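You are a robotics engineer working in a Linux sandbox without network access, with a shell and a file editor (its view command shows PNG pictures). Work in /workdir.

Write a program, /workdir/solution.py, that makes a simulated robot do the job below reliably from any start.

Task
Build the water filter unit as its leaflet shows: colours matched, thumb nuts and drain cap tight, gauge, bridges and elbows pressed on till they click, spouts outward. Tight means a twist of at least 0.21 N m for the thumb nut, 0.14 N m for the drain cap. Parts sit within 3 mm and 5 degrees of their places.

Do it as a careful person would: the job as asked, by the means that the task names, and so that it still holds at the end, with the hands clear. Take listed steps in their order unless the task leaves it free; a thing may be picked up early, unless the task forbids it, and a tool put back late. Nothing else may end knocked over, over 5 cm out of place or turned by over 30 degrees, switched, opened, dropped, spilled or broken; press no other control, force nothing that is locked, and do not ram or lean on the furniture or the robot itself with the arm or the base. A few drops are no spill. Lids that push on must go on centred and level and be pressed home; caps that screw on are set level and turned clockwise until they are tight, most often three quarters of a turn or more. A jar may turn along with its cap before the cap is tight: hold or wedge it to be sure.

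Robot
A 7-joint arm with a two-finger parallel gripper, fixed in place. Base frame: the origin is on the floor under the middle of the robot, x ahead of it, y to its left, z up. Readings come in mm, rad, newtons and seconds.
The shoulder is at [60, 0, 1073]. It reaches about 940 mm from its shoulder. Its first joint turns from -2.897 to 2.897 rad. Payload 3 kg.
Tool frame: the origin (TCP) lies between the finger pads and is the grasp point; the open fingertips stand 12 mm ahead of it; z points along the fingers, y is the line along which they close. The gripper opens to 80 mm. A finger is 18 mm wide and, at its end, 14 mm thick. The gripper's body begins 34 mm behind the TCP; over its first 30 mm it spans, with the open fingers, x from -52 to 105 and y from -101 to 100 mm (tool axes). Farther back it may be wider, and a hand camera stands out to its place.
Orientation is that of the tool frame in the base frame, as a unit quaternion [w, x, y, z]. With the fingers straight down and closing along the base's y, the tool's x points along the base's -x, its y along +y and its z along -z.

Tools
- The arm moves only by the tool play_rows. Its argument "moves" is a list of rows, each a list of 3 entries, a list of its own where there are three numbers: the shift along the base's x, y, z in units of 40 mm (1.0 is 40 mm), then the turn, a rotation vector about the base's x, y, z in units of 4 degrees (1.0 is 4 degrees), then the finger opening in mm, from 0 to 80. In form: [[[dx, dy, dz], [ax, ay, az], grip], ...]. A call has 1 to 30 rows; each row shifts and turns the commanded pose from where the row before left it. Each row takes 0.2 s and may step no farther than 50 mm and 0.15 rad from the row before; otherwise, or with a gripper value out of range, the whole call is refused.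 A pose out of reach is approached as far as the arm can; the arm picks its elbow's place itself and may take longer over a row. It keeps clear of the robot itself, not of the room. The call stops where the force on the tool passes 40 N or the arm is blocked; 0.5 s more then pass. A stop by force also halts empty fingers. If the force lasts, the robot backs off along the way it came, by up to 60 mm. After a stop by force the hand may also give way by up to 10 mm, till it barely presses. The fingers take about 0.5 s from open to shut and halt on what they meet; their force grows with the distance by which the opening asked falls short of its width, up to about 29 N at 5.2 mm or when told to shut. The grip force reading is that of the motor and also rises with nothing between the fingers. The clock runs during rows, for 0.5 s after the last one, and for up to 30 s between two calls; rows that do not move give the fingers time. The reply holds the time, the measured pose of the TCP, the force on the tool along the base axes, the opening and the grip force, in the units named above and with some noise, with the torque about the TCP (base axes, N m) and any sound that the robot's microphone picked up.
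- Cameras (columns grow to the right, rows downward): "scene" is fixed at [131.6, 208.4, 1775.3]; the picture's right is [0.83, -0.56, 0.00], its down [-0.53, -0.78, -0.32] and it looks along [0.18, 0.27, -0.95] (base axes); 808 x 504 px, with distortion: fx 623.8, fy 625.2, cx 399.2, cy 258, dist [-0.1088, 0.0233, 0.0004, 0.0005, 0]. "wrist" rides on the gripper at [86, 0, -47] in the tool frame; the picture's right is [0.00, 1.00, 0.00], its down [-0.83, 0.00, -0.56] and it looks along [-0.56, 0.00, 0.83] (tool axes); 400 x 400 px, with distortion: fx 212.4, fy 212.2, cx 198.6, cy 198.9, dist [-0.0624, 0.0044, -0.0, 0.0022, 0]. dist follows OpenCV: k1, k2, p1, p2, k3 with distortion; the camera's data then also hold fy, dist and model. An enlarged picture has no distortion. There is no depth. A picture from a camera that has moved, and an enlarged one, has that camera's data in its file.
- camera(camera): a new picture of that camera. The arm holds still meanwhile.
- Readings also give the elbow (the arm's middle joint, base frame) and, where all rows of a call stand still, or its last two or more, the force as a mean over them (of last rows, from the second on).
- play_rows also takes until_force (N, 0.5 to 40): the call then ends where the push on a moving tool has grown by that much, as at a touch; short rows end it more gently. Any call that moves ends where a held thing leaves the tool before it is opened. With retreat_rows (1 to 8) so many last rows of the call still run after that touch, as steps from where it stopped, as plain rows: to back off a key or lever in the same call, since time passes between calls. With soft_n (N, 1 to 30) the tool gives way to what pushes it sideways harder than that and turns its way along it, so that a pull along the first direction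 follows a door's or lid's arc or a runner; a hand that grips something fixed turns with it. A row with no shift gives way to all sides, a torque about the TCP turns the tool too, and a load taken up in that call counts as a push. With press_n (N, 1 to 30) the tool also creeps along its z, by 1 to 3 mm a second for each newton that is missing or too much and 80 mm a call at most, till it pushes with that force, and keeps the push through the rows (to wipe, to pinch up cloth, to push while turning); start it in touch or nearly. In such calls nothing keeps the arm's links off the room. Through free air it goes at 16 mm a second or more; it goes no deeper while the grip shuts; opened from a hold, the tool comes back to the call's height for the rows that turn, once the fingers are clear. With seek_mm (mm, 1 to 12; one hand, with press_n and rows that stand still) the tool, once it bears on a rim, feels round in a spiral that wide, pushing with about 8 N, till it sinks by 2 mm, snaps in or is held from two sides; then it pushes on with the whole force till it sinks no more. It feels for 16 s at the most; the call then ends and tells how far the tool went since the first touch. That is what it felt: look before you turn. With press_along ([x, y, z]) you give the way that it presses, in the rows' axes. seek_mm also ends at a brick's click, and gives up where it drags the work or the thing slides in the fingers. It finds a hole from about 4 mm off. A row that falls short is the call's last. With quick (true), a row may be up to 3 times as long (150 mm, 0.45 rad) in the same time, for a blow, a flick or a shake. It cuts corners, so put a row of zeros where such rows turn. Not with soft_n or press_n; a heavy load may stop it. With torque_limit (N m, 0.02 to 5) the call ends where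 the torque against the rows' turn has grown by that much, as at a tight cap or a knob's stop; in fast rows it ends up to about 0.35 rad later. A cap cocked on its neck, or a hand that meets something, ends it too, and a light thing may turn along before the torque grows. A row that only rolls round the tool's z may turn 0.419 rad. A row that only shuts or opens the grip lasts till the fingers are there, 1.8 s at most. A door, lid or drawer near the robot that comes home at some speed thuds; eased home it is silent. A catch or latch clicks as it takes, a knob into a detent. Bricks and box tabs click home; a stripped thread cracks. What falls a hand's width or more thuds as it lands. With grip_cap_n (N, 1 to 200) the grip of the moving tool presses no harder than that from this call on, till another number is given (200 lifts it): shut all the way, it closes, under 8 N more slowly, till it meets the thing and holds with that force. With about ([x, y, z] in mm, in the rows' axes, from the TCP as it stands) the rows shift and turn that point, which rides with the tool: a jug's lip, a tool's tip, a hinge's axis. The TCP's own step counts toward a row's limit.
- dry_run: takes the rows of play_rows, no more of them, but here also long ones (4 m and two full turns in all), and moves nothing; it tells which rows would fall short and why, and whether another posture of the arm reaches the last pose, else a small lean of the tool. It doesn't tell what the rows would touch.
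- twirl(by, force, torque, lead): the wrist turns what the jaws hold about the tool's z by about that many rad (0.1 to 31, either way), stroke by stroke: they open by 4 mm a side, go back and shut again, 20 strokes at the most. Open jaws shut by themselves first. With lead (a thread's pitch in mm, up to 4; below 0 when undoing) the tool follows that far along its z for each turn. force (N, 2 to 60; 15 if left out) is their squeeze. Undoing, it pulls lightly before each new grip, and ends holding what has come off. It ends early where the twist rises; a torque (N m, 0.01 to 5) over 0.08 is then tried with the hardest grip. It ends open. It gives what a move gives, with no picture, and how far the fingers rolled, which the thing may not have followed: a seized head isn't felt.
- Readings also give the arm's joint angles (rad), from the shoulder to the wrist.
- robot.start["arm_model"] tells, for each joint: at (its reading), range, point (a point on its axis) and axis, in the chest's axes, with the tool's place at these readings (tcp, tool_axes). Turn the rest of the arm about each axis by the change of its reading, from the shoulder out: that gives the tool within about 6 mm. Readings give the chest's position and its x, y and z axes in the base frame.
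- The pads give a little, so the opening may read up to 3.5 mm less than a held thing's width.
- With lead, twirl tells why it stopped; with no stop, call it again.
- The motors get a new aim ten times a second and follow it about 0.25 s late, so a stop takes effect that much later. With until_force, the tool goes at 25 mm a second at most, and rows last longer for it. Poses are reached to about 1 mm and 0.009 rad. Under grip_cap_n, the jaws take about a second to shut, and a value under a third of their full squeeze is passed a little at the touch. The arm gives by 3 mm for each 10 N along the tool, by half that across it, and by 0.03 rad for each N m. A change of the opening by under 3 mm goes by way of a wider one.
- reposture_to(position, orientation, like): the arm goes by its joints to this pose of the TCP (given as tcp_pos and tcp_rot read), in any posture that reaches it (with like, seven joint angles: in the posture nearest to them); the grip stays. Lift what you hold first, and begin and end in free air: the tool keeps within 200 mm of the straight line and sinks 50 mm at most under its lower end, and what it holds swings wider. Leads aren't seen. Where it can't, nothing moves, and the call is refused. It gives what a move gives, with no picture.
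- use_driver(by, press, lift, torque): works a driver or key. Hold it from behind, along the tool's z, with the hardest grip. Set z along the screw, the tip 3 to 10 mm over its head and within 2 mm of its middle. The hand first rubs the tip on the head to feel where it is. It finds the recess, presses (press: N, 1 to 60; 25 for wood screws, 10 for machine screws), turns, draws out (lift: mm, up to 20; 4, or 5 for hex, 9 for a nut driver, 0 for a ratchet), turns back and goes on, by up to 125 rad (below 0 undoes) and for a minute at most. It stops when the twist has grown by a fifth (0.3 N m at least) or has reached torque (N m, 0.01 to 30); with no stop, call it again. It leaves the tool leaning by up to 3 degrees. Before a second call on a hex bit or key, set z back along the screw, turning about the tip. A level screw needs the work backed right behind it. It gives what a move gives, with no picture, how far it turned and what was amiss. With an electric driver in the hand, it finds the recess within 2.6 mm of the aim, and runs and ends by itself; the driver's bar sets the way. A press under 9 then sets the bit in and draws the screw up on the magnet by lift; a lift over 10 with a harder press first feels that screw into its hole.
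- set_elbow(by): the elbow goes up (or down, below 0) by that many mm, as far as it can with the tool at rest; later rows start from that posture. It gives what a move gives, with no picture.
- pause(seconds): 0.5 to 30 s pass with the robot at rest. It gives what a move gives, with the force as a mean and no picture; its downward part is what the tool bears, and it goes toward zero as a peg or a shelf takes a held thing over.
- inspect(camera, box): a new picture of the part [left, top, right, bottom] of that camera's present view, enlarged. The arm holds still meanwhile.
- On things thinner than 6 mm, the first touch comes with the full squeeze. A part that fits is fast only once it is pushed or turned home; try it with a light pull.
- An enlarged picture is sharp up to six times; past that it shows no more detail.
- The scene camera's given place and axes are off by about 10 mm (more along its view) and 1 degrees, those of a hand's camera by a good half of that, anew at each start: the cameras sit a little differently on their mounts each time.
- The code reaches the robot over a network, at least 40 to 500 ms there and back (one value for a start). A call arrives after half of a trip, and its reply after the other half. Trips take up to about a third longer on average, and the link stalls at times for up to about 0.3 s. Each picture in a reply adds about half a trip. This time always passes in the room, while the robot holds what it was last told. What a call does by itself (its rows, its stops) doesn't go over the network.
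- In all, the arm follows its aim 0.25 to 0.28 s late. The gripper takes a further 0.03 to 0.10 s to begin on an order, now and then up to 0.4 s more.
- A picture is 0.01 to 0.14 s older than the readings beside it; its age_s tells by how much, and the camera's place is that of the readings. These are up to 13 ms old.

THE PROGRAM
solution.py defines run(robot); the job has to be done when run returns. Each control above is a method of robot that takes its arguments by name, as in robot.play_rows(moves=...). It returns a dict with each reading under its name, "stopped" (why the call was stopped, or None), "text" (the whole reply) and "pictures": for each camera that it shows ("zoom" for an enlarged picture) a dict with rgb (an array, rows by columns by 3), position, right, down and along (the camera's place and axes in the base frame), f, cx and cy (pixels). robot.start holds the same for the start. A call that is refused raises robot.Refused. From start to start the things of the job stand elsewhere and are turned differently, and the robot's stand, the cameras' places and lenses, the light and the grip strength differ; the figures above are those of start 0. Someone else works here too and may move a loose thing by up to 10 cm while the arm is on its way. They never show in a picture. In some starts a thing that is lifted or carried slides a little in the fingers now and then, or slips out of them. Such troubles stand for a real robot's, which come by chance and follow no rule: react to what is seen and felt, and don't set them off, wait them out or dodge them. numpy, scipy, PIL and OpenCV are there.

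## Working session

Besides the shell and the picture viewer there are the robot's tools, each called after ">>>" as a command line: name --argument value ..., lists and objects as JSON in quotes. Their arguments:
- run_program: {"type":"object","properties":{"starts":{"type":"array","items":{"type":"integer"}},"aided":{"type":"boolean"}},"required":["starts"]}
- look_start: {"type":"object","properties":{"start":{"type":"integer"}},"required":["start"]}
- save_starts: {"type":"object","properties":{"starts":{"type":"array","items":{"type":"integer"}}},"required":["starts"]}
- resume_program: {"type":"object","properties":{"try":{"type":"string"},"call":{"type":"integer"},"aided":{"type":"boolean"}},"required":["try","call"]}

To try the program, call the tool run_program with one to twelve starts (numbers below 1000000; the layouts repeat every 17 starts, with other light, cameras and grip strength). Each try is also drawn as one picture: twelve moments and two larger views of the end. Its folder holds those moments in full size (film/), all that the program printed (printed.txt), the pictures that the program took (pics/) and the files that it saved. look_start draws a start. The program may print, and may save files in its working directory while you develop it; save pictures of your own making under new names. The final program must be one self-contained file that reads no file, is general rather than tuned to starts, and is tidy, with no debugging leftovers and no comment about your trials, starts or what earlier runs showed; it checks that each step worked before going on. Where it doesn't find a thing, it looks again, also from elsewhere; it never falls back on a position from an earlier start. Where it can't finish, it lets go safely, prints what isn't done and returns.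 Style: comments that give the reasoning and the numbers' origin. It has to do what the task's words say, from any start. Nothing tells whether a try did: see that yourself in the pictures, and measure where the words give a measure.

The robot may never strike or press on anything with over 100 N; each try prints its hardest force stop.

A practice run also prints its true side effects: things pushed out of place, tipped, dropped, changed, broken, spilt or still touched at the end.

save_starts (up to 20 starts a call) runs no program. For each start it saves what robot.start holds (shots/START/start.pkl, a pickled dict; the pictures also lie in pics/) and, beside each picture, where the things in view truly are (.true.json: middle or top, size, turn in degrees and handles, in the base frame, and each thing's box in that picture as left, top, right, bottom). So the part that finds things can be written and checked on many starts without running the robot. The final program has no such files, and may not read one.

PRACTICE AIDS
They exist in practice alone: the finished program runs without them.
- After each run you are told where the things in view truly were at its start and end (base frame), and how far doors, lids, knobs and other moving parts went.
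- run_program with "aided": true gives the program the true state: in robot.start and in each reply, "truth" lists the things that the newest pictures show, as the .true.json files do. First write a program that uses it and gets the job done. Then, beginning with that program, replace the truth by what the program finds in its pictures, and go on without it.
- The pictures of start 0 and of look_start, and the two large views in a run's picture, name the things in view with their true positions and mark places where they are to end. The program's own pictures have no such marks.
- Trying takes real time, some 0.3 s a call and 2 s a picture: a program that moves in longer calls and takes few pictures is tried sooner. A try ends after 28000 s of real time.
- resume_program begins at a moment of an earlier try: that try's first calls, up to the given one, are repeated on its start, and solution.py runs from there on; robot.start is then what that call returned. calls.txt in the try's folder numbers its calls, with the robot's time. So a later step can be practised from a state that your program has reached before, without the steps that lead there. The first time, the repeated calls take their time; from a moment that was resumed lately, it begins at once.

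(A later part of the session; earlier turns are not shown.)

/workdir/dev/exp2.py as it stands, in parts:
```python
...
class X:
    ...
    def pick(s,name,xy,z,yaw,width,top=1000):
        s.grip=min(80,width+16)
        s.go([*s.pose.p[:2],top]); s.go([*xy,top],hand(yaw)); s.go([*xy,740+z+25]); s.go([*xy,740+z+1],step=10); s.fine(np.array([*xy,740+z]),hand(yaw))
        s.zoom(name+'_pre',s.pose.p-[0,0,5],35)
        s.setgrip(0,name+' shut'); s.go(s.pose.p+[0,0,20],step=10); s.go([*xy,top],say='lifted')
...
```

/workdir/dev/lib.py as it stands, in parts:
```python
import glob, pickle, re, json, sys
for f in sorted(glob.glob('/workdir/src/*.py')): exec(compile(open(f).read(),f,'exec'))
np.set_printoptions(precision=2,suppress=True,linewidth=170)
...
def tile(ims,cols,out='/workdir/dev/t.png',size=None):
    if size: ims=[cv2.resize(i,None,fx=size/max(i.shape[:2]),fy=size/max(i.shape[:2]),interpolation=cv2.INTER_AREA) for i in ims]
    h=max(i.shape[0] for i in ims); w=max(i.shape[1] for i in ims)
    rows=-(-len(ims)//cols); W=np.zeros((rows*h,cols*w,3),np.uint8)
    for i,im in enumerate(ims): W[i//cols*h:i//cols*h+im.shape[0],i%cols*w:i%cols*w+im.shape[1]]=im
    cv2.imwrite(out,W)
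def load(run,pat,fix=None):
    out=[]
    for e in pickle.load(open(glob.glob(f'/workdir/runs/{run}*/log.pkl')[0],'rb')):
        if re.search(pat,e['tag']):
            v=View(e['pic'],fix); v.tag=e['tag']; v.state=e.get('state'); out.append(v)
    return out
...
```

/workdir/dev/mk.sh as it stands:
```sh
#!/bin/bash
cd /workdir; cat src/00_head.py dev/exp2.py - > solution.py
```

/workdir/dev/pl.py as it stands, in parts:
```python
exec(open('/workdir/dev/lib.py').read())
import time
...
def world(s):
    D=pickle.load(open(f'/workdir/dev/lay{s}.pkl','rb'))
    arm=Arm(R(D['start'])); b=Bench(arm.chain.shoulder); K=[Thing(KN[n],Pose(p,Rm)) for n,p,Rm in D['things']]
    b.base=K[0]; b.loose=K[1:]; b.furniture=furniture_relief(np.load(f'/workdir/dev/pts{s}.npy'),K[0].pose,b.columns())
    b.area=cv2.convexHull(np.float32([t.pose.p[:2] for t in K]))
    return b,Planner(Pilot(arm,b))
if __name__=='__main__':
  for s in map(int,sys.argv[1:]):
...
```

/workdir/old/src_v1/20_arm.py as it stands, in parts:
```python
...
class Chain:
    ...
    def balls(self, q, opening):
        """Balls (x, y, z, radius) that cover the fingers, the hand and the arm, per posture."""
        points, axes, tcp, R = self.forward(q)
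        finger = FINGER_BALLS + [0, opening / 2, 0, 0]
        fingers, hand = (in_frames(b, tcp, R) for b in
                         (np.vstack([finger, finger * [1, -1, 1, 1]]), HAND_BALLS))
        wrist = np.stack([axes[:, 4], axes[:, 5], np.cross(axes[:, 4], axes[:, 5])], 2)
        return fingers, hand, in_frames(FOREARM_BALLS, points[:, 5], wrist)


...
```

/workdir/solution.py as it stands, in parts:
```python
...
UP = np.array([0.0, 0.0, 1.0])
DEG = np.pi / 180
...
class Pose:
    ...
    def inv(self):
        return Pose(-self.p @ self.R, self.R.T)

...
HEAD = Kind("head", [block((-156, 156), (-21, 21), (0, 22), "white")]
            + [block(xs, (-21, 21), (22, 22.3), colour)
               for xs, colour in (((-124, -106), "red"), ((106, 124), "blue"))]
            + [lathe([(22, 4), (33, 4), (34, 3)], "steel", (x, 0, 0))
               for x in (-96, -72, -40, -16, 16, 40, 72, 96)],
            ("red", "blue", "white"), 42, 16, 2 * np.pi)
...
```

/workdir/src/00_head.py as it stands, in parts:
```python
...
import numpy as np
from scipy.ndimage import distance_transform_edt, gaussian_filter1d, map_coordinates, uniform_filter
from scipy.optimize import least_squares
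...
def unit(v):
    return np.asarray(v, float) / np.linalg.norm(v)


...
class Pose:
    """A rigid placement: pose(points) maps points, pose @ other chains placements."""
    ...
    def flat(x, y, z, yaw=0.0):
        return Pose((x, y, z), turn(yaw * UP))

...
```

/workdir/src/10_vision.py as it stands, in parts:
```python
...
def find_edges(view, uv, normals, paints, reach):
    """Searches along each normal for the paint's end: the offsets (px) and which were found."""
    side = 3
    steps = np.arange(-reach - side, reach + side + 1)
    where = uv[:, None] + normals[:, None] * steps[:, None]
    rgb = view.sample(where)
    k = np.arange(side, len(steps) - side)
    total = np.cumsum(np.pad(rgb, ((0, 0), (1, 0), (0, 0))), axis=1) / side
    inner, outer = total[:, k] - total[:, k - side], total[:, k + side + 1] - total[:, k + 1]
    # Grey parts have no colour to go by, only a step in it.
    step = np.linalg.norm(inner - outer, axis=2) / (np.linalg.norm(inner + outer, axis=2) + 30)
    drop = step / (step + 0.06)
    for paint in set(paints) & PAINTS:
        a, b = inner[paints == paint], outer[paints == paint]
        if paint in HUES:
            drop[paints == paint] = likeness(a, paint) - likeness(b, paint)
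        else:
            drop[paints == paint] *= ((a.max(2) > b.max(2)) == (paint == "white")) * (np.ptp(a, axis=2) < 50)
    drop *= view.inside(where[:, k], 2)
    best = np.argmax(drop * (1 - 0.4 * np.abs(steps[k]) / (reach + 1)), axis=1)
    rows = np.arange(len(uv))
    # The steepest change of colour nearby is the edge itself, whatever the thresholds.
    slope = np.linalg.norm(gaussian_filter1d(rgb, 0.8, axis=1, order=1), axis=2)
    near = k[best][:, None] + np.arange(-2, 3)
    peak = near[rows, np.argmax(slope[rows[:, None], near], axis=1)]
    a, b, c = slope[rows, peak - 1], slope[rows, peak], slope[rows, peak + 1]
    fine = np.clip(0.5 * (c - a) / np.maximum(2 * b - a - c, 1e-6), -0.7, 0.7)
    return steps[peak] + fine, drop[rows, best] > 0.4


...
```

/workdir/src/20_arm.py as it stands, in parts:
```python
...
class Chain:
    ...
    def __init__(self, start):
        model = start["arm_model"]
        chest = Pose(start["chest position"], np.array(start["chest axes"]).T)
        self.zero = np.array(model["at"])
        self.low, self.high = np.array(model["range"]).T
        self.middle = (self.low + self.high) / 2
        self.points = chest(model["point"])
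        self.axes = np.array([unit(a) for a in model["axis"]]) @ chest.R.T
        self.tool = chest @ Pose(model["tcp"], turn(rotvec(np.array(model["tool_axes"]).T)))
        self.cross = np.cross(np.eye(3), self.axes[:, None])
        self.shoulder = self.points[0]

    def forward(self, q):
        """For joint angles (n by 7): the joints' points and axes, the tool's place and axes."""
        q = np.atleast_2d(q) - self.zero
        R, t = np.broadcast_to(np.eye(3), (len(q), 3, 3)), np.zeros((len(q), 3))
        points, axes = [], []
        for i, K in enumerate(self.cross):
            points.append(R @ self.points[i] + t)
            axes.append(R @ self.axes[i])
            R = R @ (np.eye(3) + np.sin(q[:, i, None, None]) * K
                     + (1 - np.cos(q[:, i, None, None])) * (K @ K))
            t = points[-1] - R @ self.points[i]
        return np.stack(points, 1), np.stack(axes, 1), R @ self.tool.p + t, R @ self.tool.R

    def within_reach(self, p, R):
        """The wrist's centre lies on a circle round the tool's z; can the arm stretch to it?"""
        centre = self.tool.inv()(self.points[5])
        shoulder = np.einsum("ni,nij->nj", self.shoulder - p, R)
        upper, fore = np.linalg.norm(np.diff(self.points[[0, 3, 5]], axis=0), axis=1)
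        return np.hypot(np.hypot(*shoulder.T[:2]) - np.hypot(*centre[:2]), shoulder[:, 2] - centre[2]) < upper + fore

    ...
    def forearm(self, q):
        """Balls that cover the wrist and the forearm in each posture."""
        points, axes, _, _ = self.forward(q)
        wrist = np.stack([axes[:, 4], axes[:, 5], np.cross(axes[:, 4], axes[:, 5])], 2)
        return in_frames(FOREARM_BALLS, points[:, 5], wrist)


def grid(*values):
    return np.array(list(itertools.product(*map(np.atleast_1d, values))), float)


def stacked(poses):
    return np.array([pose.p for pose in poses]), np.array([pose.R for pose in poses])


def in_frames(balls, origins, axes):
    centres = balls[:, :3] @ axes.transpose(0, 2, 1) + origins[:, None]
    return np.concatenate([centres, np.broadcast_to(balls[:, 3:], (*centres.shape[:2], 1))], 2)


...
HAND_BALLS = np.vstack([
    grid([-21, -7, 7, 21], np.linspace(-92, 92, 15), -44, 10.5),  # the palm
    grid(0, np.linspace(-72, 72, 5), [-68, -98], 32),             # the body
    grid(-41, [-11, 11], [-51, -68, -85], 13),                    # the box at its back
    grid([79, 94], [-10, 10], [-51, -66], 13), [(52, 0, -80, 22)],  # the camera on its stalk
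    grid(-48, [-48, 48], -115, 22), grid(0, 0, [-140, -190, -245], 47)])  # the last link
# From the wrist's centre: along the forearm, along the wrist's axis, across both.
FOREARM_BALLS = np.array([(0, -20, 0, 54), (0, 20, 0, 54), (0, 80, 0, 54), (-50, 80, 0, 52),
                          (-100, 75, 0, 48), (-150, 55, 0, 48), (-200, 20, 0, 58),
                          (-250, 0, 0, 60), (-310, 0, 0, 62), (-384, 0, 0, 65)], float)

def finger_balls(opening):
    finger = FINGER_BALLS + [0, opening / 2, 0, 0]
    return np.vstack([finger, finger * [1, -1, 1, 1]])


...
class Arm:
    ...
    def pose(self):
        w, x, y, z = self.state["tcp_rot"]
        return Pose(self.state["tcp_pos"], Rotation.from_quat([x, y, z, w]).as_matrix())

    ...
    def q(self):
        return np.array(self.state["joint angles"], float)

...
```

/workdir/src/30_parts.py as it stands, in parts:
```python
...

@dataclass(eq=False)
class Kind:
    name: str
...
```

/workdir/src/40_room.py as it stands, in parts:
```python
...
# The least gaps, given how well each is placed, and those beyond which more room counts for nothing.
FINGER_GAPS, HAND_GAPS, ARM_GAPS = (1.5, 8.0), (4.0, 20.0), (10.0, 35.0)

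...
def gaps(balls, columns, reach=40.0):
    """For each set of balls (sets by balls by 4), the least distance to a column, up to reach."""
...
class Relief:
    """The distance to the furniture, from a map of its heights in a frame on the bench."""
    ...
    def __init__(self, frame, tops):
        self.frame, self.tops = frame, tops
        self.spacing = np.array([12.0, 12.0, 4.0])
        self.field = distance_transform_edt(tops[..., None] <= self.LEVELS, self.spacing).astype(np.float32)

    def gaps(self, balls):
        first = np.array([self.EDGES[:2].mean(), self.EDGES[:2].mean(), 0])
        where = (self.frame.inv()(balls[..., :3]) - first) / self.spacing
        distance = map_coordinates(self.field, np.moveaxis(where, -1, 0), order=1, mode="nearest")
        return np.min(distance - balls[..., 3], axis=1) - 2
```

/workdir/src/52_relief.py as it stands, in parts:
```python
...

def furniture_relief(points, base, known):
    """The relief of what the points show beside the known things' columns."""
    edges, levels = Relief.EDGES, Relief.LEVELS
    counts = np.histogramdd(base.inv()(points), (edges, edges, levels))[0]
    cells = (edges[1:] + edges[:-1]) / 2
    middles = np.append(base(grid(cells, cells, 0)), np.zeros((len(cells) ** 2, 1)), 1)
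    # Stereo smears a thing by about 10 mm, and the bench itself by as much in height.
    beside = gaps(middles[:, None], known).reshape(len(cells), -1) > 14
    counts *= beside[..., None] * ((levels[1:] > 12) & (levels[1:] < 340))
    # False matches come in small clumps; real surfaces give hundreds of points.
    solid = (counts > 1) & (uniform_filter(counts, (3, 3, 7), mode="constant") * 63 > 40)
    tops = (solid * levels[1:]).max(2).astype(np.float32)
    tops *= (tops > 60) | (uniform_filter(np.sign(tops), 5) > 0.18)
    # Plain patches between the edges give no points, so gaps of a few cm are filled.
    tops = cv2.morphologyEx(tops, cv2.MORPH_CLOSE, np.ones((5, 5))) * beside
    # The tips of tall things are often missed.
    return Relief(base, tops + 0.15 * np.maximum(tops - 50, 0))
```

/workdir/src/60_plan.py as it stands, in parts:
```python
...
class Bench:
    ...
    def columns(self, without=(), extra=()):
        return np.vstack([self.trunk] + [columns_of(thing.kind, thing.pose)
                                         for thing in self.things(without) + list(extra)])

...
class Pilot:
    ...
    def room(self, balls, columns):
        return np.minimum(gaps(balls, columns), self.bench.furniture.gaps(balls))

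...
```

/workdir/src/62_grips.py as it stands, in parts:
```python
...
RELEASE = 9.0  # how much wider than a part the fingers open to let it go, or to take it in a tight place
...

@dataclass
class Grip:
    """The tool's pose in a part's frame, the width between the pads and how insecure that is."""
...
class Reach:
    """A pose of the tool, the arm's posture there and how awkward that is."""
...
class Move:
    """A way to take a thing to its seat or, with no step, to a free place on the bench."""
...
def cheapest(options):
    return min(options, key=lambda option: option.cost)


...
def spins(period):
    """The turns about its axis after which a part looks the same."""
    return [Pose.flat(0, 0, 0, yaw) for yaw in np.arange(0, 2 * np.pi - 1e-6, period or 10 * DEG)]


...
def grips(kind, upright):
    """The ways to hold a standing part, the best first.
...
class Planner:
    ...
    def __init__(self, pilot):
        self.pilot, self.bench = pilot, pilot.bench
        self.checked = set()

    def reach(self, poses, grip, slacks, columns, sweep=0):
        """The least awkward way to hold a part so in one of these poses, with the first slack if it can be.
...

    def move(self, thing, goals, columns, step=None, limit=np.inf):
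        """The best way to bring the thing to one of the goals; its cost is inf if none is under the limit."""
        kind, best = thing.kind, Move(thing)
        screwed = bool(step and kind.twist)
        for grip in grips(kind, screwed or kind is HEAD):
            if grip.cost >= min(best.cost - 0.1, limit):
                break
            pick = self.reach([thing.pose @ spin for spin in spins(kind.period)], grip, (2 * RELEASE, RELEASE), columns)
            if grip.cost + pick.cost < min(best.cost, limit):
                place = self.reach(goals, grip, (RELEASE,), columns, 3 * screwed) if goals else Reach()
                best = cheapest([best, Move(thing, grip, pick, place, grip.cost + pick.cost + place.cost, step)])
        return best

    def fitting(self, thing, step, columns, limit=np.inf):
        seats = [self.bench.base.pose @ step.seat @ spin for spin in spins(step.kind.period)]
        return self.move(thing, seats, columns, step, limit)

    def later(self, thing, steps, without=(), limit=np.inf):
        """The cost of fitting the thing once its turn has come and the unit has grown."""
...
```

```bash
cd /workdir && export OMP_NUM_THREADS=1 && cat > dev/ed.py <<'E'
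def sub(f,a,b,n=1):
    f='/workdir/src/'+f if '/' not in f else f
    s=open(f).read(); assert a in s,(f,a); open(f,'w').write(s.replace(a,b,n))
def between(f,a,b,new):
    f='/workdir/src/'+f if '/' not in f else f
    s=open(f).read(); i=s.index(a); j=s.index(b,i) if b else len(s); open(f,'w').write(s[:i]+new+s[j:])
E
python3 - <<'E'
exec(open('/workdir/dev/ed.py').read())
sub('20_arm.py','''        self.cross = np.cross(np.eye(3), self.axes[:, None])
''','''        # Each joint's twist, as a 4 by 4 matrix.
        self.twists = np.zeros((7, 4, 4))
        self.twists[:, :3, :3] = np.cross(np.eye(3), self.axes[:, None])
        self.twists[:, :3, 3] = np.cross(self.points, self.axes)
''')
between('20_arm.py','        q = np.atleast_2d(q) - self.zero','    def within_reach','''        angles = (q - self.zero).T[..., None, None]
        K = self.twists[:, None]
        links = np.eye(4) + np.sin(angles) * K + (1 - np.cos(angles)) * (K @ K)
        links = np.array(list(itertools.accumulate(links, np.matmul)))
        R, t = links[..., :3, :3], links[..., :3, 3]
        points, axes = (np.einsum("jnab,jb->nja", R, v) for v in (self.points, self.axes))
        return points + t.swapaxes(0, 1), axes, R[-1] @ self.tool.p + t[-1], R[-1] @ self.tool.R

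''')
sub('62_grips.py','@dataclass\nclass Grip','@dataclass(eq=False)\nclass Grip')
between('62_grips.py','    def move(','    def fitting','''    def move(self, thing, goals, columns, step=None, limit=np.inf):
        """The best way to bring the thing to one of the goals; its cost is inf if none is under the limit."""
        kind, best = thing.kind, Move(thing)
        screwed = bool(step and kind.twist)
        picks = self.picks.setdefault((thing.pose, self.bench.furniture, hash(columns.tobytes())), {})
        for grip in grips(kind, screwed or kind is HEAD):
            if grip.cost >= min(best.cost - 0.1, limit):
                break
            if grip not in picks:
                poses = [thing.pose @ spin for spin in spins(kind.period)]
                picks[grip] = self.reach(poses, grip, (2 * RELEASE, RELEASE), columns)
            cost = grip.cost + picks[grip].cost
            if cost < min(best.cost - 0.1, limit):
                place = self.reach(goals, grip, (RELEASE,), columns, 3 * screwed) if goals else Reach()
                best = cheapest([best, Move(thing, grip, picks[grip], place, cost + place.cost, step)])
        return best

''')
sub('62_grips.py','self.checked = set()','self.checked, self.picks = set(), {}')
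E
(timeout 550 python3 dev/pl.py 0 1 2 3 4 5 6 7 8 > /tmp/a.txt 2>&1 &  timeout 550 python3 dev/pl.py 9 10 11 12 13 14 15 16 > /tmp/b.txt 2>&1; wait); cat /tmp/a.txt /tmp/b.txt
```

```text
0; 25s; seal ri(-222,117)>(-264,45) 0.6+0.0 L10 s-1.2; thumb n(92,122)>(184,-104) 0.0+0.0 L20; bridge(-74,144)>(-159,-194) 0.4+0.0 L20 s0.4; bridge(20,142)>(-219,-179) 0.0+0.3 L0; seal ri(-177,131) 1.3+0.0 L10; head(-34,-116) 1.1+0.0 L0
1; 10s; thumb n(178,158)>(-69,-195) 0.4+0.1 L20; thumb n(228,234)>(140,-120) 0.2+0.2 L20; head(-73,-112) 1.6+0.0 L0
2; 30s; drain c(5,101)>(-69,-195) 1.1+0.0 L10 s0.4; thumb n(197,-2)>(-160,-105) 1.2+0.1 L10; teal ca(252,82)>(-85,135) 0.0+0.0 L0; thumb n(214,144)>(260,0) 1.2+0.2 L20 s-0.4; **STUCK gauge(227,234)
3; 13s; thumb n(268,99)>(-70,-195) 0.4+0.1 L20
4; 47s; orange (229,89)>(-295,-75) 0.0+0.0 L0; thumb n(293,136)>(-265,30) 1.6+0.4 L20 s-0.4; bridge(-86,130)>(-190,-105) 0.6+0.0 L10; **STUCK blue el(163,142)
5; 10s; thumb n(61,131)>(-100,-179) 0.5+0.0 L20 s0.4; bridge(-16,140)>(-160,-165) 0.6+0.2 L20 s1.2; orange (261,103)>(245,-149) 0.2+0.0 L30; head(-29,-106) 1.5+0.0 L0; **STUCK thumb n(159,100)
6; 11s; seal ri(-107,136)>(-145,-210) 2.6+0.0 L10 s1.2; bridge(-220,-80)>(-280,-135) 0.2+0.0 L40; teal ca(198,118)>(-145,150) 0.0+0.0 L0; blue el(187,47)>(245,165) 1.0+0.3 L20 s0.8; orange (43,141) 0.5+0.6 L10; **STUCK seal ri(-56,131)
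7; 59s; teal ca(280,232)>(-265,30) 0.2+0.0 L30; thumb n(99,113)>(-205,-90) 1.2+0.0 L0 s-1.2; orange (278,117)>(95,135) 0.0+0.0 L0; orange (95,135)>(95,135) 0.0+0.0 L0; orange (95,135)>(95,135) 0.0+0.0 L0; orange (95,135)>(95,135) 0.0+0.0 L0; orange (95,135)>(95,135) 0.0+0.0 L0; orange (95,135)>(95,135) 0.0+0.0 L0; orange (95,135)>(95,135) 0.0+0.0 L0; orange (95,135)>(95,135) 0.0+0.0 L0; orange (95,135)>(95,135) 0.0+0.0 L0; orange (95,135)>(95,135) 0.0+0.0 L0; orange (95,135)>(95,135) 0.0+0.0 L0; orange (95,135)>(95,135) 0.0+0.0 L0; orange (95,135)>(95,135) 0.0+0.0 L0; orange (95,135)>(95,135) 0.0+0.0 L0; orange (95,135)>(95,135) 0.0+0.0 L0; orange (95,135)>(95,135) 0.0+0.0 L0; orange (95,135)>(95,135) 0.0+0.0 L0; orange (95,135)>(95,135) 0.0+0.0 L0; orange (95,135)>(95,135) 0.0+0.0 L0; orange (95,135)>(95,135) 0.0+0.0 L0; orange (95,135)>(95,135) 0.0+0.0 L0; orange (95,135)>(95,135) 0.0+0.0 L0; orange (95,135)>(95,135) 0.0+0.0 L0; orange (95,135)>(95,135) 0.0+0.0 L0; orange (95,135)>(95,135) 0.0+0.0 L0; orange (95,135)>(95,135) 0.0+0.0 L0; orange (95,135)>(95,135) 0.0+0.0 L0; orange (95,135)>(95,135) 0.0+0.0 L0; orange (95,135)>(95,135) 0.0+0.0 L0; orange (95,135)>(95,135) 0.0+0.0 L0; orange (95,135)>(95,135) 0.0+0.0 L0; orange (95,135)>(95,135) 0.0+0.0 L0; orange (95,135)>(95,135) 0.0+0.0 L0; orange (95,135)>(95,135) 0.0+0.0 L0; orange (95,135)>(95,135) 0.0+0.0 L0; orange (95,135)>(95,135) 0.0+0.0 L0; orange (95,135)>(95,135) 0.0+0.0 L0; orange (95,135)>(95,135) 0.0+0.0 L0
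8; 30s; seal ri(-20,132)>(50,-194) 0.2+0.0 L10; red elb(212,-8)>(-24,-194) 0.8+0.0 L20; **STUCK drain c(255,162); orange (186,165)>(-249,60) 0.1+0.0 L20; **STUCK thumb n(148,96)
9; 27s; teal ca(242,-17)>(65,-209) 0.0+0.0 L0; **STUCK thumb n(102,95); **STUCK thumb n(211,150)
10; 23s; drain c(194,180)>(-264,-60) 1.7+0.4 L50 s-0.4; thumb n(215,7)>(-100,-180) 0.5+0.0 L0 s0.4; bridge(-310,54)>(-310,-15) 1.0+0.2 L10; **STUCK teal ca(219,252); **STUCK head(-39,-107); **STUCK red elb(102,98)
11; 15s; drain c(-96,162)>(49,-195) 0.6+0.0 L30; orange (131,108)>(155,135) 0.0+0.0 L0; bridge(49,121)>(215,-90) 0.2+0.0 L10 s-0.4
12; 11s; drain c(96,132)>(-279,-14) 1.2+0.0 L10 s-0.4; thumb n(-60,126)>(5,-209) 0.8+0.0 L20 s0.8; blue el(28,120)>(140,-194) 0.2+0.0 L0; **STUCK seal ri(-108,101); head(-15,-109) 1.2+0.1 L0; bridge(-298,102)>(5,-209) 0.0+0.0 L0
13; 12s; drain c(228,92)>(-175,-210) 0.3+0.0 L40; seal ri(-32,104)>(-25,-210) 0.3+0.0 L10 s0.4
14; 14s; drain c(6,117)>(-250,0) 0.7+0.0 L10; thumb n(137,108)>(19,-195) 1.1+0.1 L10 s-0.8; blue el(229,-16)>(-220,-45) 0.4+0.2 L10 s0.4
15; 12s; thumb n(248,43)>(260,-74) 0.1+0.0 L30; thumb n(215,-17)>(-204,-60) 0.1+0.0 L0; **STUCK blue el(245,96)
16; 11s; blue el(278,5)>(-40,-194) 0.5+0.0 L10; **STUCK seal ri(-263,186); **STUCK seal ri(-56,102)
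```

```bash
cd /workdir && export OMP_NUM_THREADS=1 && cat > dev/dg.py <<'E'
exec(open('/workdir/dev/pl.py').read().split("if __name__")[0])
def detail(P,m,cols):
    if m.cost==np.inf: return 'inf'
    p,Rm=stacked([m.pick.tool]); pl=P.pilot
    g=[pl.room(in_frames(finger_balls(m.pick.opening),p,Rm),cols)[0],pl.room(in_frames(HAND_BALLS,p,Rm),cols)[0],pl.room(pl.chain.forearm(m.pick.q[None]),cols)[0]]
    return '%.1f L%d s%.1f g%s'%(m.cost,180-m.pick.tool.tilt/DEG+.5,m.pick.q[2],np.round(g))
if __name__=='__main__':
  for s in map(int,sys.argv[1:]):
    b,P=world(s); Bi=b.base.pose.inv(); out=[]
    for th in b.loose:
        c0=b.columns([th]); m=P.move(th,None,c0)
        if m.cost>2:
            c1=b.columns(b.loose); out.append('%s(%d,%d) now %s bare %s'%(th.kind.name[:7],*Bi(th.pose.p)[:2],detail(P,m,c0),detail(P,P.move(th,None,c1),c1)))
    print(s,*out,sep='\n   ',flush=True)
E
(timeout 550 python3 dev/dg.py 0 1 2 3 4 5 6 7 8 > /tmp/a.txt 2>&1 &  timeout 550 python3 dev/dg.py 9 10 11 12 13 14 15 16 > /tmp/b.txt 2>&1; wait); cat /tmp/a.txt /tmp/b.txt
python3 - <<'E'
exec(open('/workdir/dev/pl.py').read().split("if __name__")[0])
src='''
def planmap(b,s=.7,x0=-480,y1=400,w=900,h=680):
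    B=b.base.pose; im=np.zeros((int(h*s),int(w*s),3),np.uint8)
    def px(p): q=B.inv()(p); return (int((q[0]-x0)*s),int((y1-q[1])*s))
    def col(z): return cv2.applyColorMap(np.uint8([[np.clip(z/300*255+30,0,255)]]),cv2.COLORMAP_JET)[0,0].tolist()
    E=Relief.EDGES; F=b.furniture
    for i,j in zip(*np.nonzero(F.tops)): cv2.circle(im,px(F.frame([E[i]+6,E[j]+6,0])),2,col(F.tops[i,j]),-1)
    for x,y,yaw,a,bb,r,top in sorted(b.columns()[1:].tolist(),key=lambda c:c[6]):
        P=Pose.flat(x,y,0,yaw)
        pts=np.array([px(P([sa*a+r*np.cos(t),sb*bb+r*np.sin(t),0])) for sa in(-1,1) for sb in(-1,1) for t in np.arange(16)*np.pi/8])
        cv2.fillConvexPoly(im,cv2.convexHull(pts),col(top-B.p[2]))
    for t in b.loose: cv2.putText(im,t.kind.name.split()[-1][:3],tuple(np.add(px(t.pose.p),(6,-8)).tolist()),0,.35,(255,255,255),1)
    for x in (-142,142):
        p=B([x,24,0]); d=unit((p-[60,0,740])*[1,1,0]); cv2.line(im,px(p),px(p+250*d),(90,90,90),1)
    return im
'''
open('/workdir/dev/map.py','w').write(src); exec(src)
ims=[]
for s in (4,5,6,7,12,15,16,10,0):
    b,P=world(s); im=planmap(b,.58); cv2.putText(im,str(s),(5,15),0,.5,(0,255,255),1); ims.append(im)
tile(ims,3)
E
```

```text
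0
   head(-34,-116) now inf bare 0.1 L0 s0.0 g[ 6. 19. 40.]
   seal ri(-177,131) now 3.0 L10 s0.0 g[ 2.  5. 13.] bare 1.5 L10 s0.0 g[30.  9. 12.]
1
   seal ri(-217,39) now inf bare 0.2 L0 s-0.4 g[15. 19. 39.]
2
   gauge(227,234) now inf bare inf
   thumb n(214,144) now inf bare 0.7 L30 s0.0 g[40. 24. 22.]
3
4
   thumb n(293,136) now inf bare 0.9 L30 s0.0 g[40. 10. 35.]
   blue el(163,142) now inf bare 1.3 L30 s0.0 g[35.  8. 34.]
5
   orange (261,103) now inf bare 0.3 L30 s0.0 g[40. 26. 29.]
   thumb n(159,100) now inf bare inf
   seal ri(-202,95) now inf bare 0.3 L0 s-0.8 g[30. 22. 32.]
6
   seal ri(-56,131) now inf bare inf
   seal ri(-107,136) now 2.8 L10 s1.2 g[ 5.  5. 11.] bare 2.4 L10 s1.2 g[34.  5. 11.]
   blue el(187,47) now inf bare 1.4 L20 s0.8 g[19. 10. 21.]
7
   thumb n(178,126) now inf bare 0.8 L20 s0.8 g[14. 12. 24.]
   seal ri(-136,125) now inf bare inf
   blue el(201,76) now inf bare 0.8 L0 s1.2 g[30. 17. 18.]
8
   drain c(255,162) now inf bare inf
   thumb n(148,96) now inf bare 1.8 L10 s-1.2 g[10. 11. 16.]
9
   gauge(219,72) now inf bare 0.7 L40 s0.0 g[26. 17. 40.]
   bridge(-239,-29) now inf bare 0.0 L0 s0.0 g[40. 28. 40.]
   thumb n(102,95) now inf bare 0.9 L0 s-1.2 g[15. 11. 23.]
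   thumb n(211,150) now inf bare inf
   seal ri(-261,110) now inf bare 0.1 L0 s0.0 g[31. 24. 29.]
10
   teal ca(219,252) now inf bare inf
   drain c(194,180) now 2.6 L50 s-0.4 g[25. 13. 10.] bare 2.6 L50 s-0.4 g[39. 13. 10.]
   red elb(102,98) now inf bare inf
11
   bridge(49,121) now inf bare 0.6 L0 s-0.4 g[26. 17. 30.]
   seal ri(-194,133) now inf bare 0.7 L40 s0.0 g[25. 16. 40.]
12
   bridge(-298,102) now inf bare 0.4 L0 s0.0 g[ 8. 24. 40.]
   seal ri(-108,101) now inf bare inf
13
14
15
   blue el(245,96) now inf bare 1.0 L30 s0.4 g[40. 18. 22.]
16
   seal ri(-263,186) now inf bare inf
   seal ri(-56,102) now inf bare inf
```

View /workdir/dev/t.png

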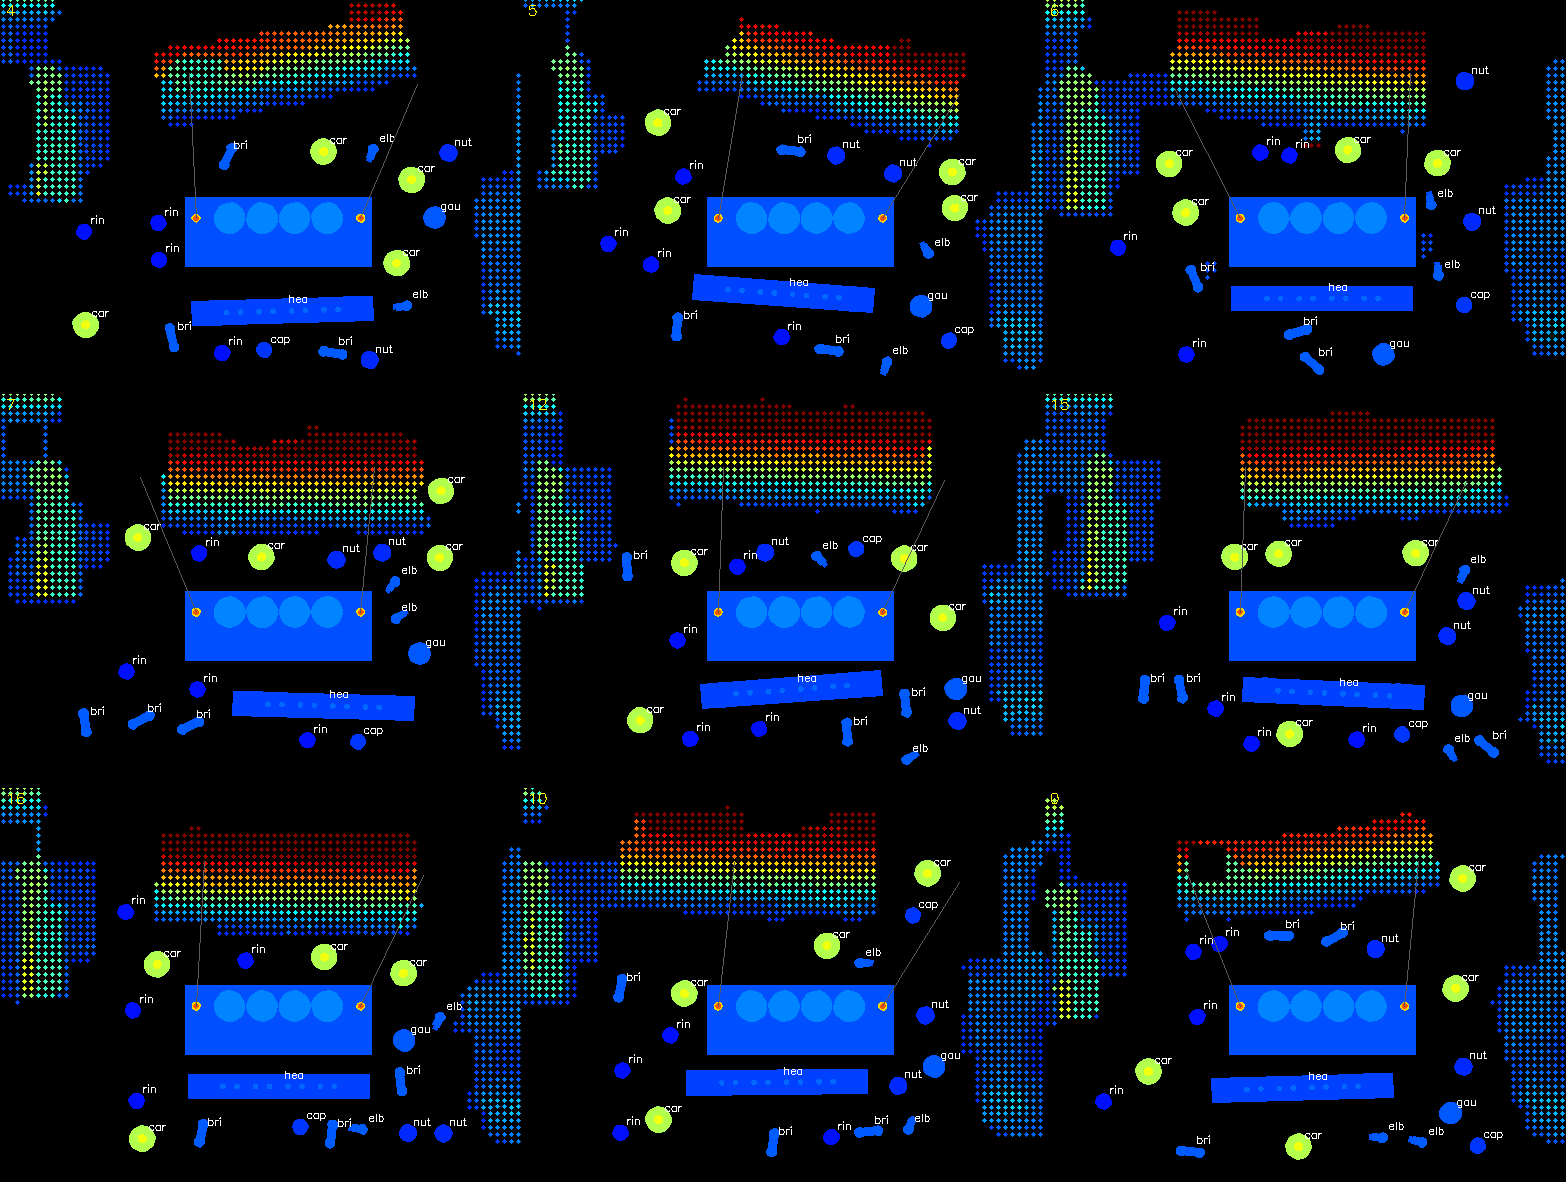

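```bash
cd /workdir && export OMP_NUM_THREADS=1 && grep -n -i -B2 -A2 "leant\|blocked" runs/011_start0/printed.txt | cut -c1-420 | head -30; cat runs/011_start0/*.txt | grep -i "side eff\|hardest" | head; python3 - <<'E'
exec(open('/workdir/dev/pl.py').read().split("if __name__")[0])
rng=np.random.default_rng(0)
for s in (0,5,6,7,9,12,16):
    b,P=world(s); X=b.base.pose.inv()(np.load(f'/workdir/dev/pts{s}.npy')); X=X[(X[:,1]>120)&(X[:,0]>-260)&(X[:,0]<260)&(X[:,2]>15)&(X[:,1]<420)]
    best=None
    for i in range(200):
        a=X[rng.choice(len(X),3)]; n=unit(np.cross(a[1]-a[0],a[2]-a[0])+1e-9); k=np.abs((X-a[0])@n)<4
        if best is None or k.sum()>best.sum(): best=k
    c=X[best].mean(0); n=np.linalg.svd(X[best]-c,full_matrices=False)[2][2]; n*=np.sign(n[2]); d=(X-c)@n
    u=unit(np.cross(UP,n)); v=np.cross(n,u); U=(X[best]-c)@u; V=(X[best]-c)@v
    T=np.array([c+a*u+bb*v+30*n for a in np.linspace(-150,150,13) for bb in np.linspace(-60,60,7)])
    g=b.furniture.gaps(np.append(b.base.pose(T),np.zeros((len(T),1)),1)[:,None])
    print(s,len(X),best.mean().round(2),'slope',(np.arccos(n[2])/DEG).round(1),'sd',d[best].std().round(1),'pct',np.percentile(d,[1,5,95,99]),'u',np.percentile(U,[.1,99.9]),'z',np.percentile(X[best][:,2],[.1,99.9]),'gap at 30:',np.percentile(g,[0,10,50,90,100]))
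E
```

```text
1-  fine 3 [-2.8  3.9  4.6] [ 0.34 -0.23  0.23]
2:r1 shut t 234.5 [-227.36  118.03   18.2 ] yaw -179.7 F [-0.11, 0.3, 1.28] T [0.03, -0.03, 0.02] w 25.2 29.3 ['the wrist leant on something, up to 20 N', 'stops so far: 4, the hardest at 40 N']
3-lifted t 237.5 [-220.63  116.69  269.3 ] yaw 180.0 F [0.6, -0.1, -1.2] T [0.0, 0.01, -0.03] w 25.2 28.6 ['stops so far: 4, the hardest at 40 N']
4-  fine 3 [-0.46 -0.43 -0.1 ] [-0.03 -0.11 -0.13]
r1 shut t 234.5 [-227.36  118.03   18.2 ] yaw -179.7 F [-0.11, 0.3, 1.28] T [0.03, -0.03, 0.02] w 25.2 29.3 ['the wrist leant on something, up to 20 N', 'stops so far: 4, the hardest at 40 N']
lifted t 237.5 [-220.63  116.69  269.3 ] yaw 180.0 F [0.6, -0.1, -1.2] T [0.0, 0.01, -0.03] w 25.2 28.6 ['stops so far: 4, the hardest at 40 N']
touch t 247.3 [-84.54  24.4  164.1 ] yaw 151.9 F [0.0, 0.3, -0.1] T [-0.01, -0.02, 0.01] w 25.2 29.1 ['stops so far: 4, the hardest at 40 N']
press 4 t 248.7 [-84.52  24.12 157.6 ] yaw 151.9 F [-0.3, 0.36, -0.12] T [0.02, 0.03, 0.01] w 25.2 29.1 ['stops so far: 4, the hardest at 40 N']
press 8 t 250.1 [-84.74  24.32 143.9 ] yaw 151.9 F [0.23, 0.16, -0.25] T [0.0, 0.02, -0.02] w 25.2 28.5 ['stops so far: 4, the hardest at 40 N']
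open t 251.2 [-84.67  24.25 144.  ] yaw 151.9 F [0.2, -0.01, -0.19] T [0.0, 0.01, 0.01] w 42.1 0.1 ['stops so far: 4, the hardest at 40 N']
r2 shut t 260.5 [-215.34    6.08   13.8 ] yaw -160.0 F [0.08, 0.22, 0.2] T [0.0, 0.02, 0.02] w 26.1 29.0 ['stops so far: 4, the hardest at 40 N']
lifted t 263.5 [-215.74    5.49  270.8 ] yaw -159.9 F [0.0, -0.1, 0.1] T [-0.01, -0.04, 0.02] w 26.1 29.4 ['stops so far: 4, the hardest at 40 N']
touch t 271.8 [-26.8   23.99 169.8 ] yaw 132.1 F [0.1, 1.2, 0.7] T [0.0, -0.01, -0.02] w 25.9 28.7 ['stops so far: 4, the hardest at 40 N', "stopped in row 9: the force on the tool changed by as much as was asked; the commanded pose now lies on the row's line, as far along as the tool got"]
press 4 t 273.2 [-26.91  24.62 169.8 ] yaw 132.1 F [-0.88, -0.88, 3.87] T [-0.06, 0.06, 0.0] w 25.9 28.8 ['stops so far: 4, the hardest at 40 N']
0 25143 0.76 slope 59.8 sd 2.1 pct [-12.01  -6.31   5.37   9.05] u [-243.52  193.08] z [ 17.3  228.46] gap at 30: [14.83 16.29 19.63 22.43 33.94]
5 21577 0.66 slope 59.5 sd 2.2 pct [-10.19  -7.37   6.21   9.79] u [-210.5   219.79] z [ 17.28 236.81] gap at 30: [ 8.02 13.22 16.96 20.61 27.97]
6 70108 0.85 slope 60.1 sd 1.9 pct [-6.53 -4.3   4.91  8.21] u [-238.78  193.22] z [ 17.99 266.79] gap at 30: [10.27 12.06 15.6  18.16 22.37]
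7 74713 0.76 slope 59.9 sd 2.0 pct [-9.09 -6.43  4.98  8.74] u [-228.91  207.17] z [ 15.02 267.48] gap at 30: [ 8.9  11.73 14.49 17.82 19.98]
9 65276 0.74 slope 59.7 sd 2.1 pct [-9.28 -6.16  5.86  9.09] u [-228.98  206.75] z [ 15.15 265.69] gap at 30: [ 6.6  10.06 15.75 20.11 22.41]
12 69538 0.68 slope 60.5 sd 2.1 pct [-12.92  -7.12   6.18   8.88] u [-230.68  203.67] z [ 15.71 268.02] gap at 30: [ 8.82 11.81 14.9  17.95 21.66]
16 71984 0.78 slope 59.9 sd 2.0 pct [-8.51 -5.58  5.15  8.12] u [-217.16  217.03] z [ 15.31 268.11] gap at 30: [ 8.01 10.37 14.26 18.2  22.06]
```

```bash
cd /workdir && export OMP_NUM_THREADS=1 && python3 - <<'E'
exec(open('/workdir/dev/ed.py').read())
sub('00_head.py','from scipy.ndimage import distance_transform_edt, gaussian_filter1d, map_coordinates, uniform_filter','from scipy import ndimage')
sub('10_vision.py','gaussian_filter1d(','ndimage.gaussian_filter1d(')
sub('40_room.py','distance_transform_edt(','ndimage.distance_transform_edt(')
sub('40_room.py','= map_coordinates(','= ndimage.map_coordinates(')
sub('40_room.py','axis=1) - 2','axis=1)')
sub('40_room.py','(4.0, 20.0), (10.0, 35.0)','(5.0, 22.0), (6.0, 30.0)')
sub('/workdir/dev/lib.py','import glob, pickle, re, json, sys','import glob, pickle, re, json, sys\nfrom scipy.ndimage import gaussian_filter1d')
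between('52_relief.py','def furniture_relief',None,'''def leaflet_plane(points):
    """The frame of the steep plane that most points lie on (x level, y up it), and its range in x."""
    chance, best, plane = np.random.default_rng(0), np.zeros(0, int), None
    for a, b, c in points[chance.integers(len(points), size=(300, 3))]:
        normal = unit(np.cross(b - a, c - a) + 1e-9)
        near = np.flatnonzero(np.abs((points - a) @ normal) < 4)
        if 0.2 < abs(normal[2]) < 0.8 and len(near) > len(best):
            best = near
    if len(best) < 2000:
        return Pose(), (0, 0)
    middle = points[best].mean(0)
    normal = np.linalg.eigh(np.cov(points[best].T))[1][:, 0]
    normal *= np.sign(normal[2])
    level = unit(np.cross(UP, normal))
    plane = Pose(middle, np.column_stack([level, np.cross(normal, level), normal]))
    # Other things that the plane happens to cut give few points.
    counts, edges = np.histogram(plane.inv()(points[best])[:, 0], np.arange(-400, 400, 4))
    dense = np.flatnonzero(counts > len(best) / 1000)
    return plane, (edges[dense[0]] - 4, edges[dense[-1] + 1] + 4)


def furniture_relief(points, base, known):
    """The relief of what the points show beside the known things' columns."""
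    edges, levels, points = Relief.EDGES, Relief.LEVELS, base.inv()(points)
    cells = (edges[1:] + edges[:-1]) / 2
    middles, shape = grid(cells, cells, 0), (len(cells), len(cells))
    # Parts lie close under the leaflet, so it gets a plane of its own, up to its top at 270.
    plane, (left, right) = leaflet_plane(points[(points[:, 2] > 30) & (np.abs(points[:, 0]) < 330)])
    x, _, over = plane.inv()(middles).T
    leaflet = -over / plane.R[2, 2]
    leaflet = np.where((x > left) & (x < right) & (leaflet < 330), leaflet.clip(0, 270), 0).reshape(shape)
    x, _, over = plane.inv()(points).T
    counts = np.histogramdd(points[(x < left) | (x > right) | (over > 20)], (edges, edges, levels))[0]
    # Stereo smears a thing by about 10 mm, and the bench itself by as much in height.
    beside = gaps(np.append(base(middles), 0 * middles[:, :1], 1)[:, None], known).reshape(shape) > 14
    counts *= beside[..., None] * (levels[1:] > 12)
    # False matches come in small clumps, or hang in the air; real surfaces give hundreds of points.
    dense = ndimage.uniform_filter(counts, (3, 3, 7), mode="constant") * 63 > 40
    clumps = ndimage.label(ndimage.maximum_filter(dense, (3, 3, 7)))[0]
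    solid = (counts > 1) & dense & np.isin(clumps, clumps[..., levels[1:] < 120])
    tops = (solid * levels[1:]).max(2).astype(np.float32)
    tops *= (tops > 60) | (ndimage.uniform_filter(np.sign(tops), 5) > 0.25)
    # Plain patches between the edges give no points, so gaps of a few cm are filled.
    tops = cv2.morphologyEx(tops, cv2.MORPH_CLOSE, np.ones((5, 5))) * beside
    # The tips of tall things are often missed.
    return Relief(base, np.maximum(tops + 0.15 * np.maximum(tops - 50, 0), leaflet))
''')
between('20_arm.py','FOREARM_BALLS = ','def finger_balls','''FOREARM_BALLS = np.vstack([
    [(25 * np.cos(a), -30, 25 * np.sin(a), 25) for a in np.arange(8) * np.pi / 4],  # the wrist's free end
    [(0, -8, 0, 49), (0, 20, 0, 49), (0, 50, 0, 52), (0, 80, 0, 52), (-50, 78, 0, 50), (-100, 72, 0, 48),
     (-150, 55, 0, 48), (-200, 20, 0, 58), (-250, 0, 0, 60), (-310, 0, 0, 62), (-384, 0, 0, 65)]])


''')
sub('20_arm.py','''        return in_frames(FOREARM_BALLS, points[:, 5], wrist)''','''        # The wrist's housing runs on from its centre to the tool's axis.
        housing = np.append((points[:, 5] + tcp + R[..., 2] * self.centre[2]) / 2, np.full((len(q), 1), 48), 1)
        return np.concatenate([in_frames(FOREARM_BALLS, points[:, 5], wrist), housing[:, None]], 1)''')
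sub('20_arm.py','points, axes, _, _ = self.forward(q)','points, axes, tcp, R = self.forward(q)')
sub('20_arm.py','        centre = self.tool.inv()(self.points[5])\n','')
sub('20_arm.py','''        return np.hypot(np.hypot(*shoulder.T[:2]) - np.hypot(*centre[:2]), shoulder[:, 2] - centre[2]) < upper + fore''','''        across = np.hypot(*shoulder.T[:2]) - np.hypot(*self.centre[:2])
        return np.hypot(across, shoulder[:, 2] - self.centre[2]) < upper + fore''')
sub('20_arm.py','        self.shoulder = self.points[0]','        self.shoulder, self.centre = self.points[0], self.tool.inv()(self.points[5])')
E
(timeout 550 python3 dev/dg.py 0 1 2 3 4 5 6 7 8 > /tmp/a.txt 2>&1 &  timeout 550 python3 dev/dg.py 9 10 11 12 13 14 15 16 > /tmp/b.txt 2>&1; wait); cat /tmp/a.txt /tmp/b.txt
python3 - <<'E'
exec(open('/workdir/dev/pl.py').read().split("if __name__")[0]); exec(open('/workdir/dev/map.py').read())
ims=[]
for s in range(17):
    b,P=world(s); im=planmap(b,.36,-600,450,1080,730); cv2.putText(im,str(s),(5,15),0,.5,(0,255,255),1); ims.append(im)
tile(ims,4)
E
```

```text
0
   head(-34,-116) now inf bare 0.1 L0 s0.0 g[ 6. 19. 40.]
1
   seal ri(-217,39) now inf bare 0.3 L0 s0.0 g[29. 19. 19.]
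2
   gauge(227,234) now inf bare inf
   drain c(5,101) now inf bare 0.2 L10 s0.0 g[28. 24. 21.]
   thumb n(214,144) now inf bare 0.5 L30 s0.0 g[40. 24. 23.]
3
4
   thumb n(293,136) now inf bare 0.8 L30 s0.0 g[40. 12. 37.]
   blue el(163,142) now inf bare 1.5 L30 s0.0 g[35.  8. 37.]
5
   orange (261,103) now inf bare 0.3 L30 s0.0 g[40. 26. 26.]
   thumb n(159,100) now inf bare inf
   seal ri(-202,95) now inf bare 0.2 L0 s-0.4 g[30. 22. 25.]
6
   blue el(187,47) now inf bare 1.3 L20 s0.8 g[21. 10. 23.]
7
   thumb n(178,126) now inf bare 0.7 L20 s0.8 g[29. 12. 26.]
   seal ri(-136,125) now inf bare inf
   blue el(201,76) now inf bare 0.5 L20 s0.0 g[27. 17. 21.]
8
   drain c(255,162) now inf bare inf
   thumb n(148,96) now inf bare 1.3 L10 s-1.2 g[10. 12. 16.]
9
   gauge(219,72) now inf bare 0.6 L30 s0.0 g[27. 22. 19.]
   bridge(-239,-29) now inf bare 0.0 L0 s0.0 g[40. 28. 40.]
   thumb n(102,95) now inf bare 0.8 L0 s-0.4 g[22. 16. 16.]
   thumb n(211,150) now inf bare inf
   seal ri(-261,110) now inf bare 0.1 L0 s0.0 g[33. 28. 40.]
10
   red elb(102,98) now inf bare 0.8 L10 s0.0 g[ 9. 10. 31.]
11
   bridge(49,121) now inf bare 0.4 L0 s0.0 g[29. 18. 19.]
   seal ri(-194,133) now inf bare 0.5 L10 s0.0 g[40. 25. 23.]
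12
   bridge(-298,102) now inf bare 0.4 L0 s0.0 g[10. 26. 40.]
   seal ri(-108,101) now inf bare 1.3 L20 s0.0 g[13. 21.  9.]
13
14
15
   blue el(245,96) now inf bare 0.9 L30 s0.4 g[40. 18. 24.]
16
   seal ri(-263,186) now inf bare inf
   seal ri(-56,102) now 2.1 L10 s-0.8 g[18. 10.  6.] bare 1.8 L10 s-1.2 g[29. 24.  6.]
```

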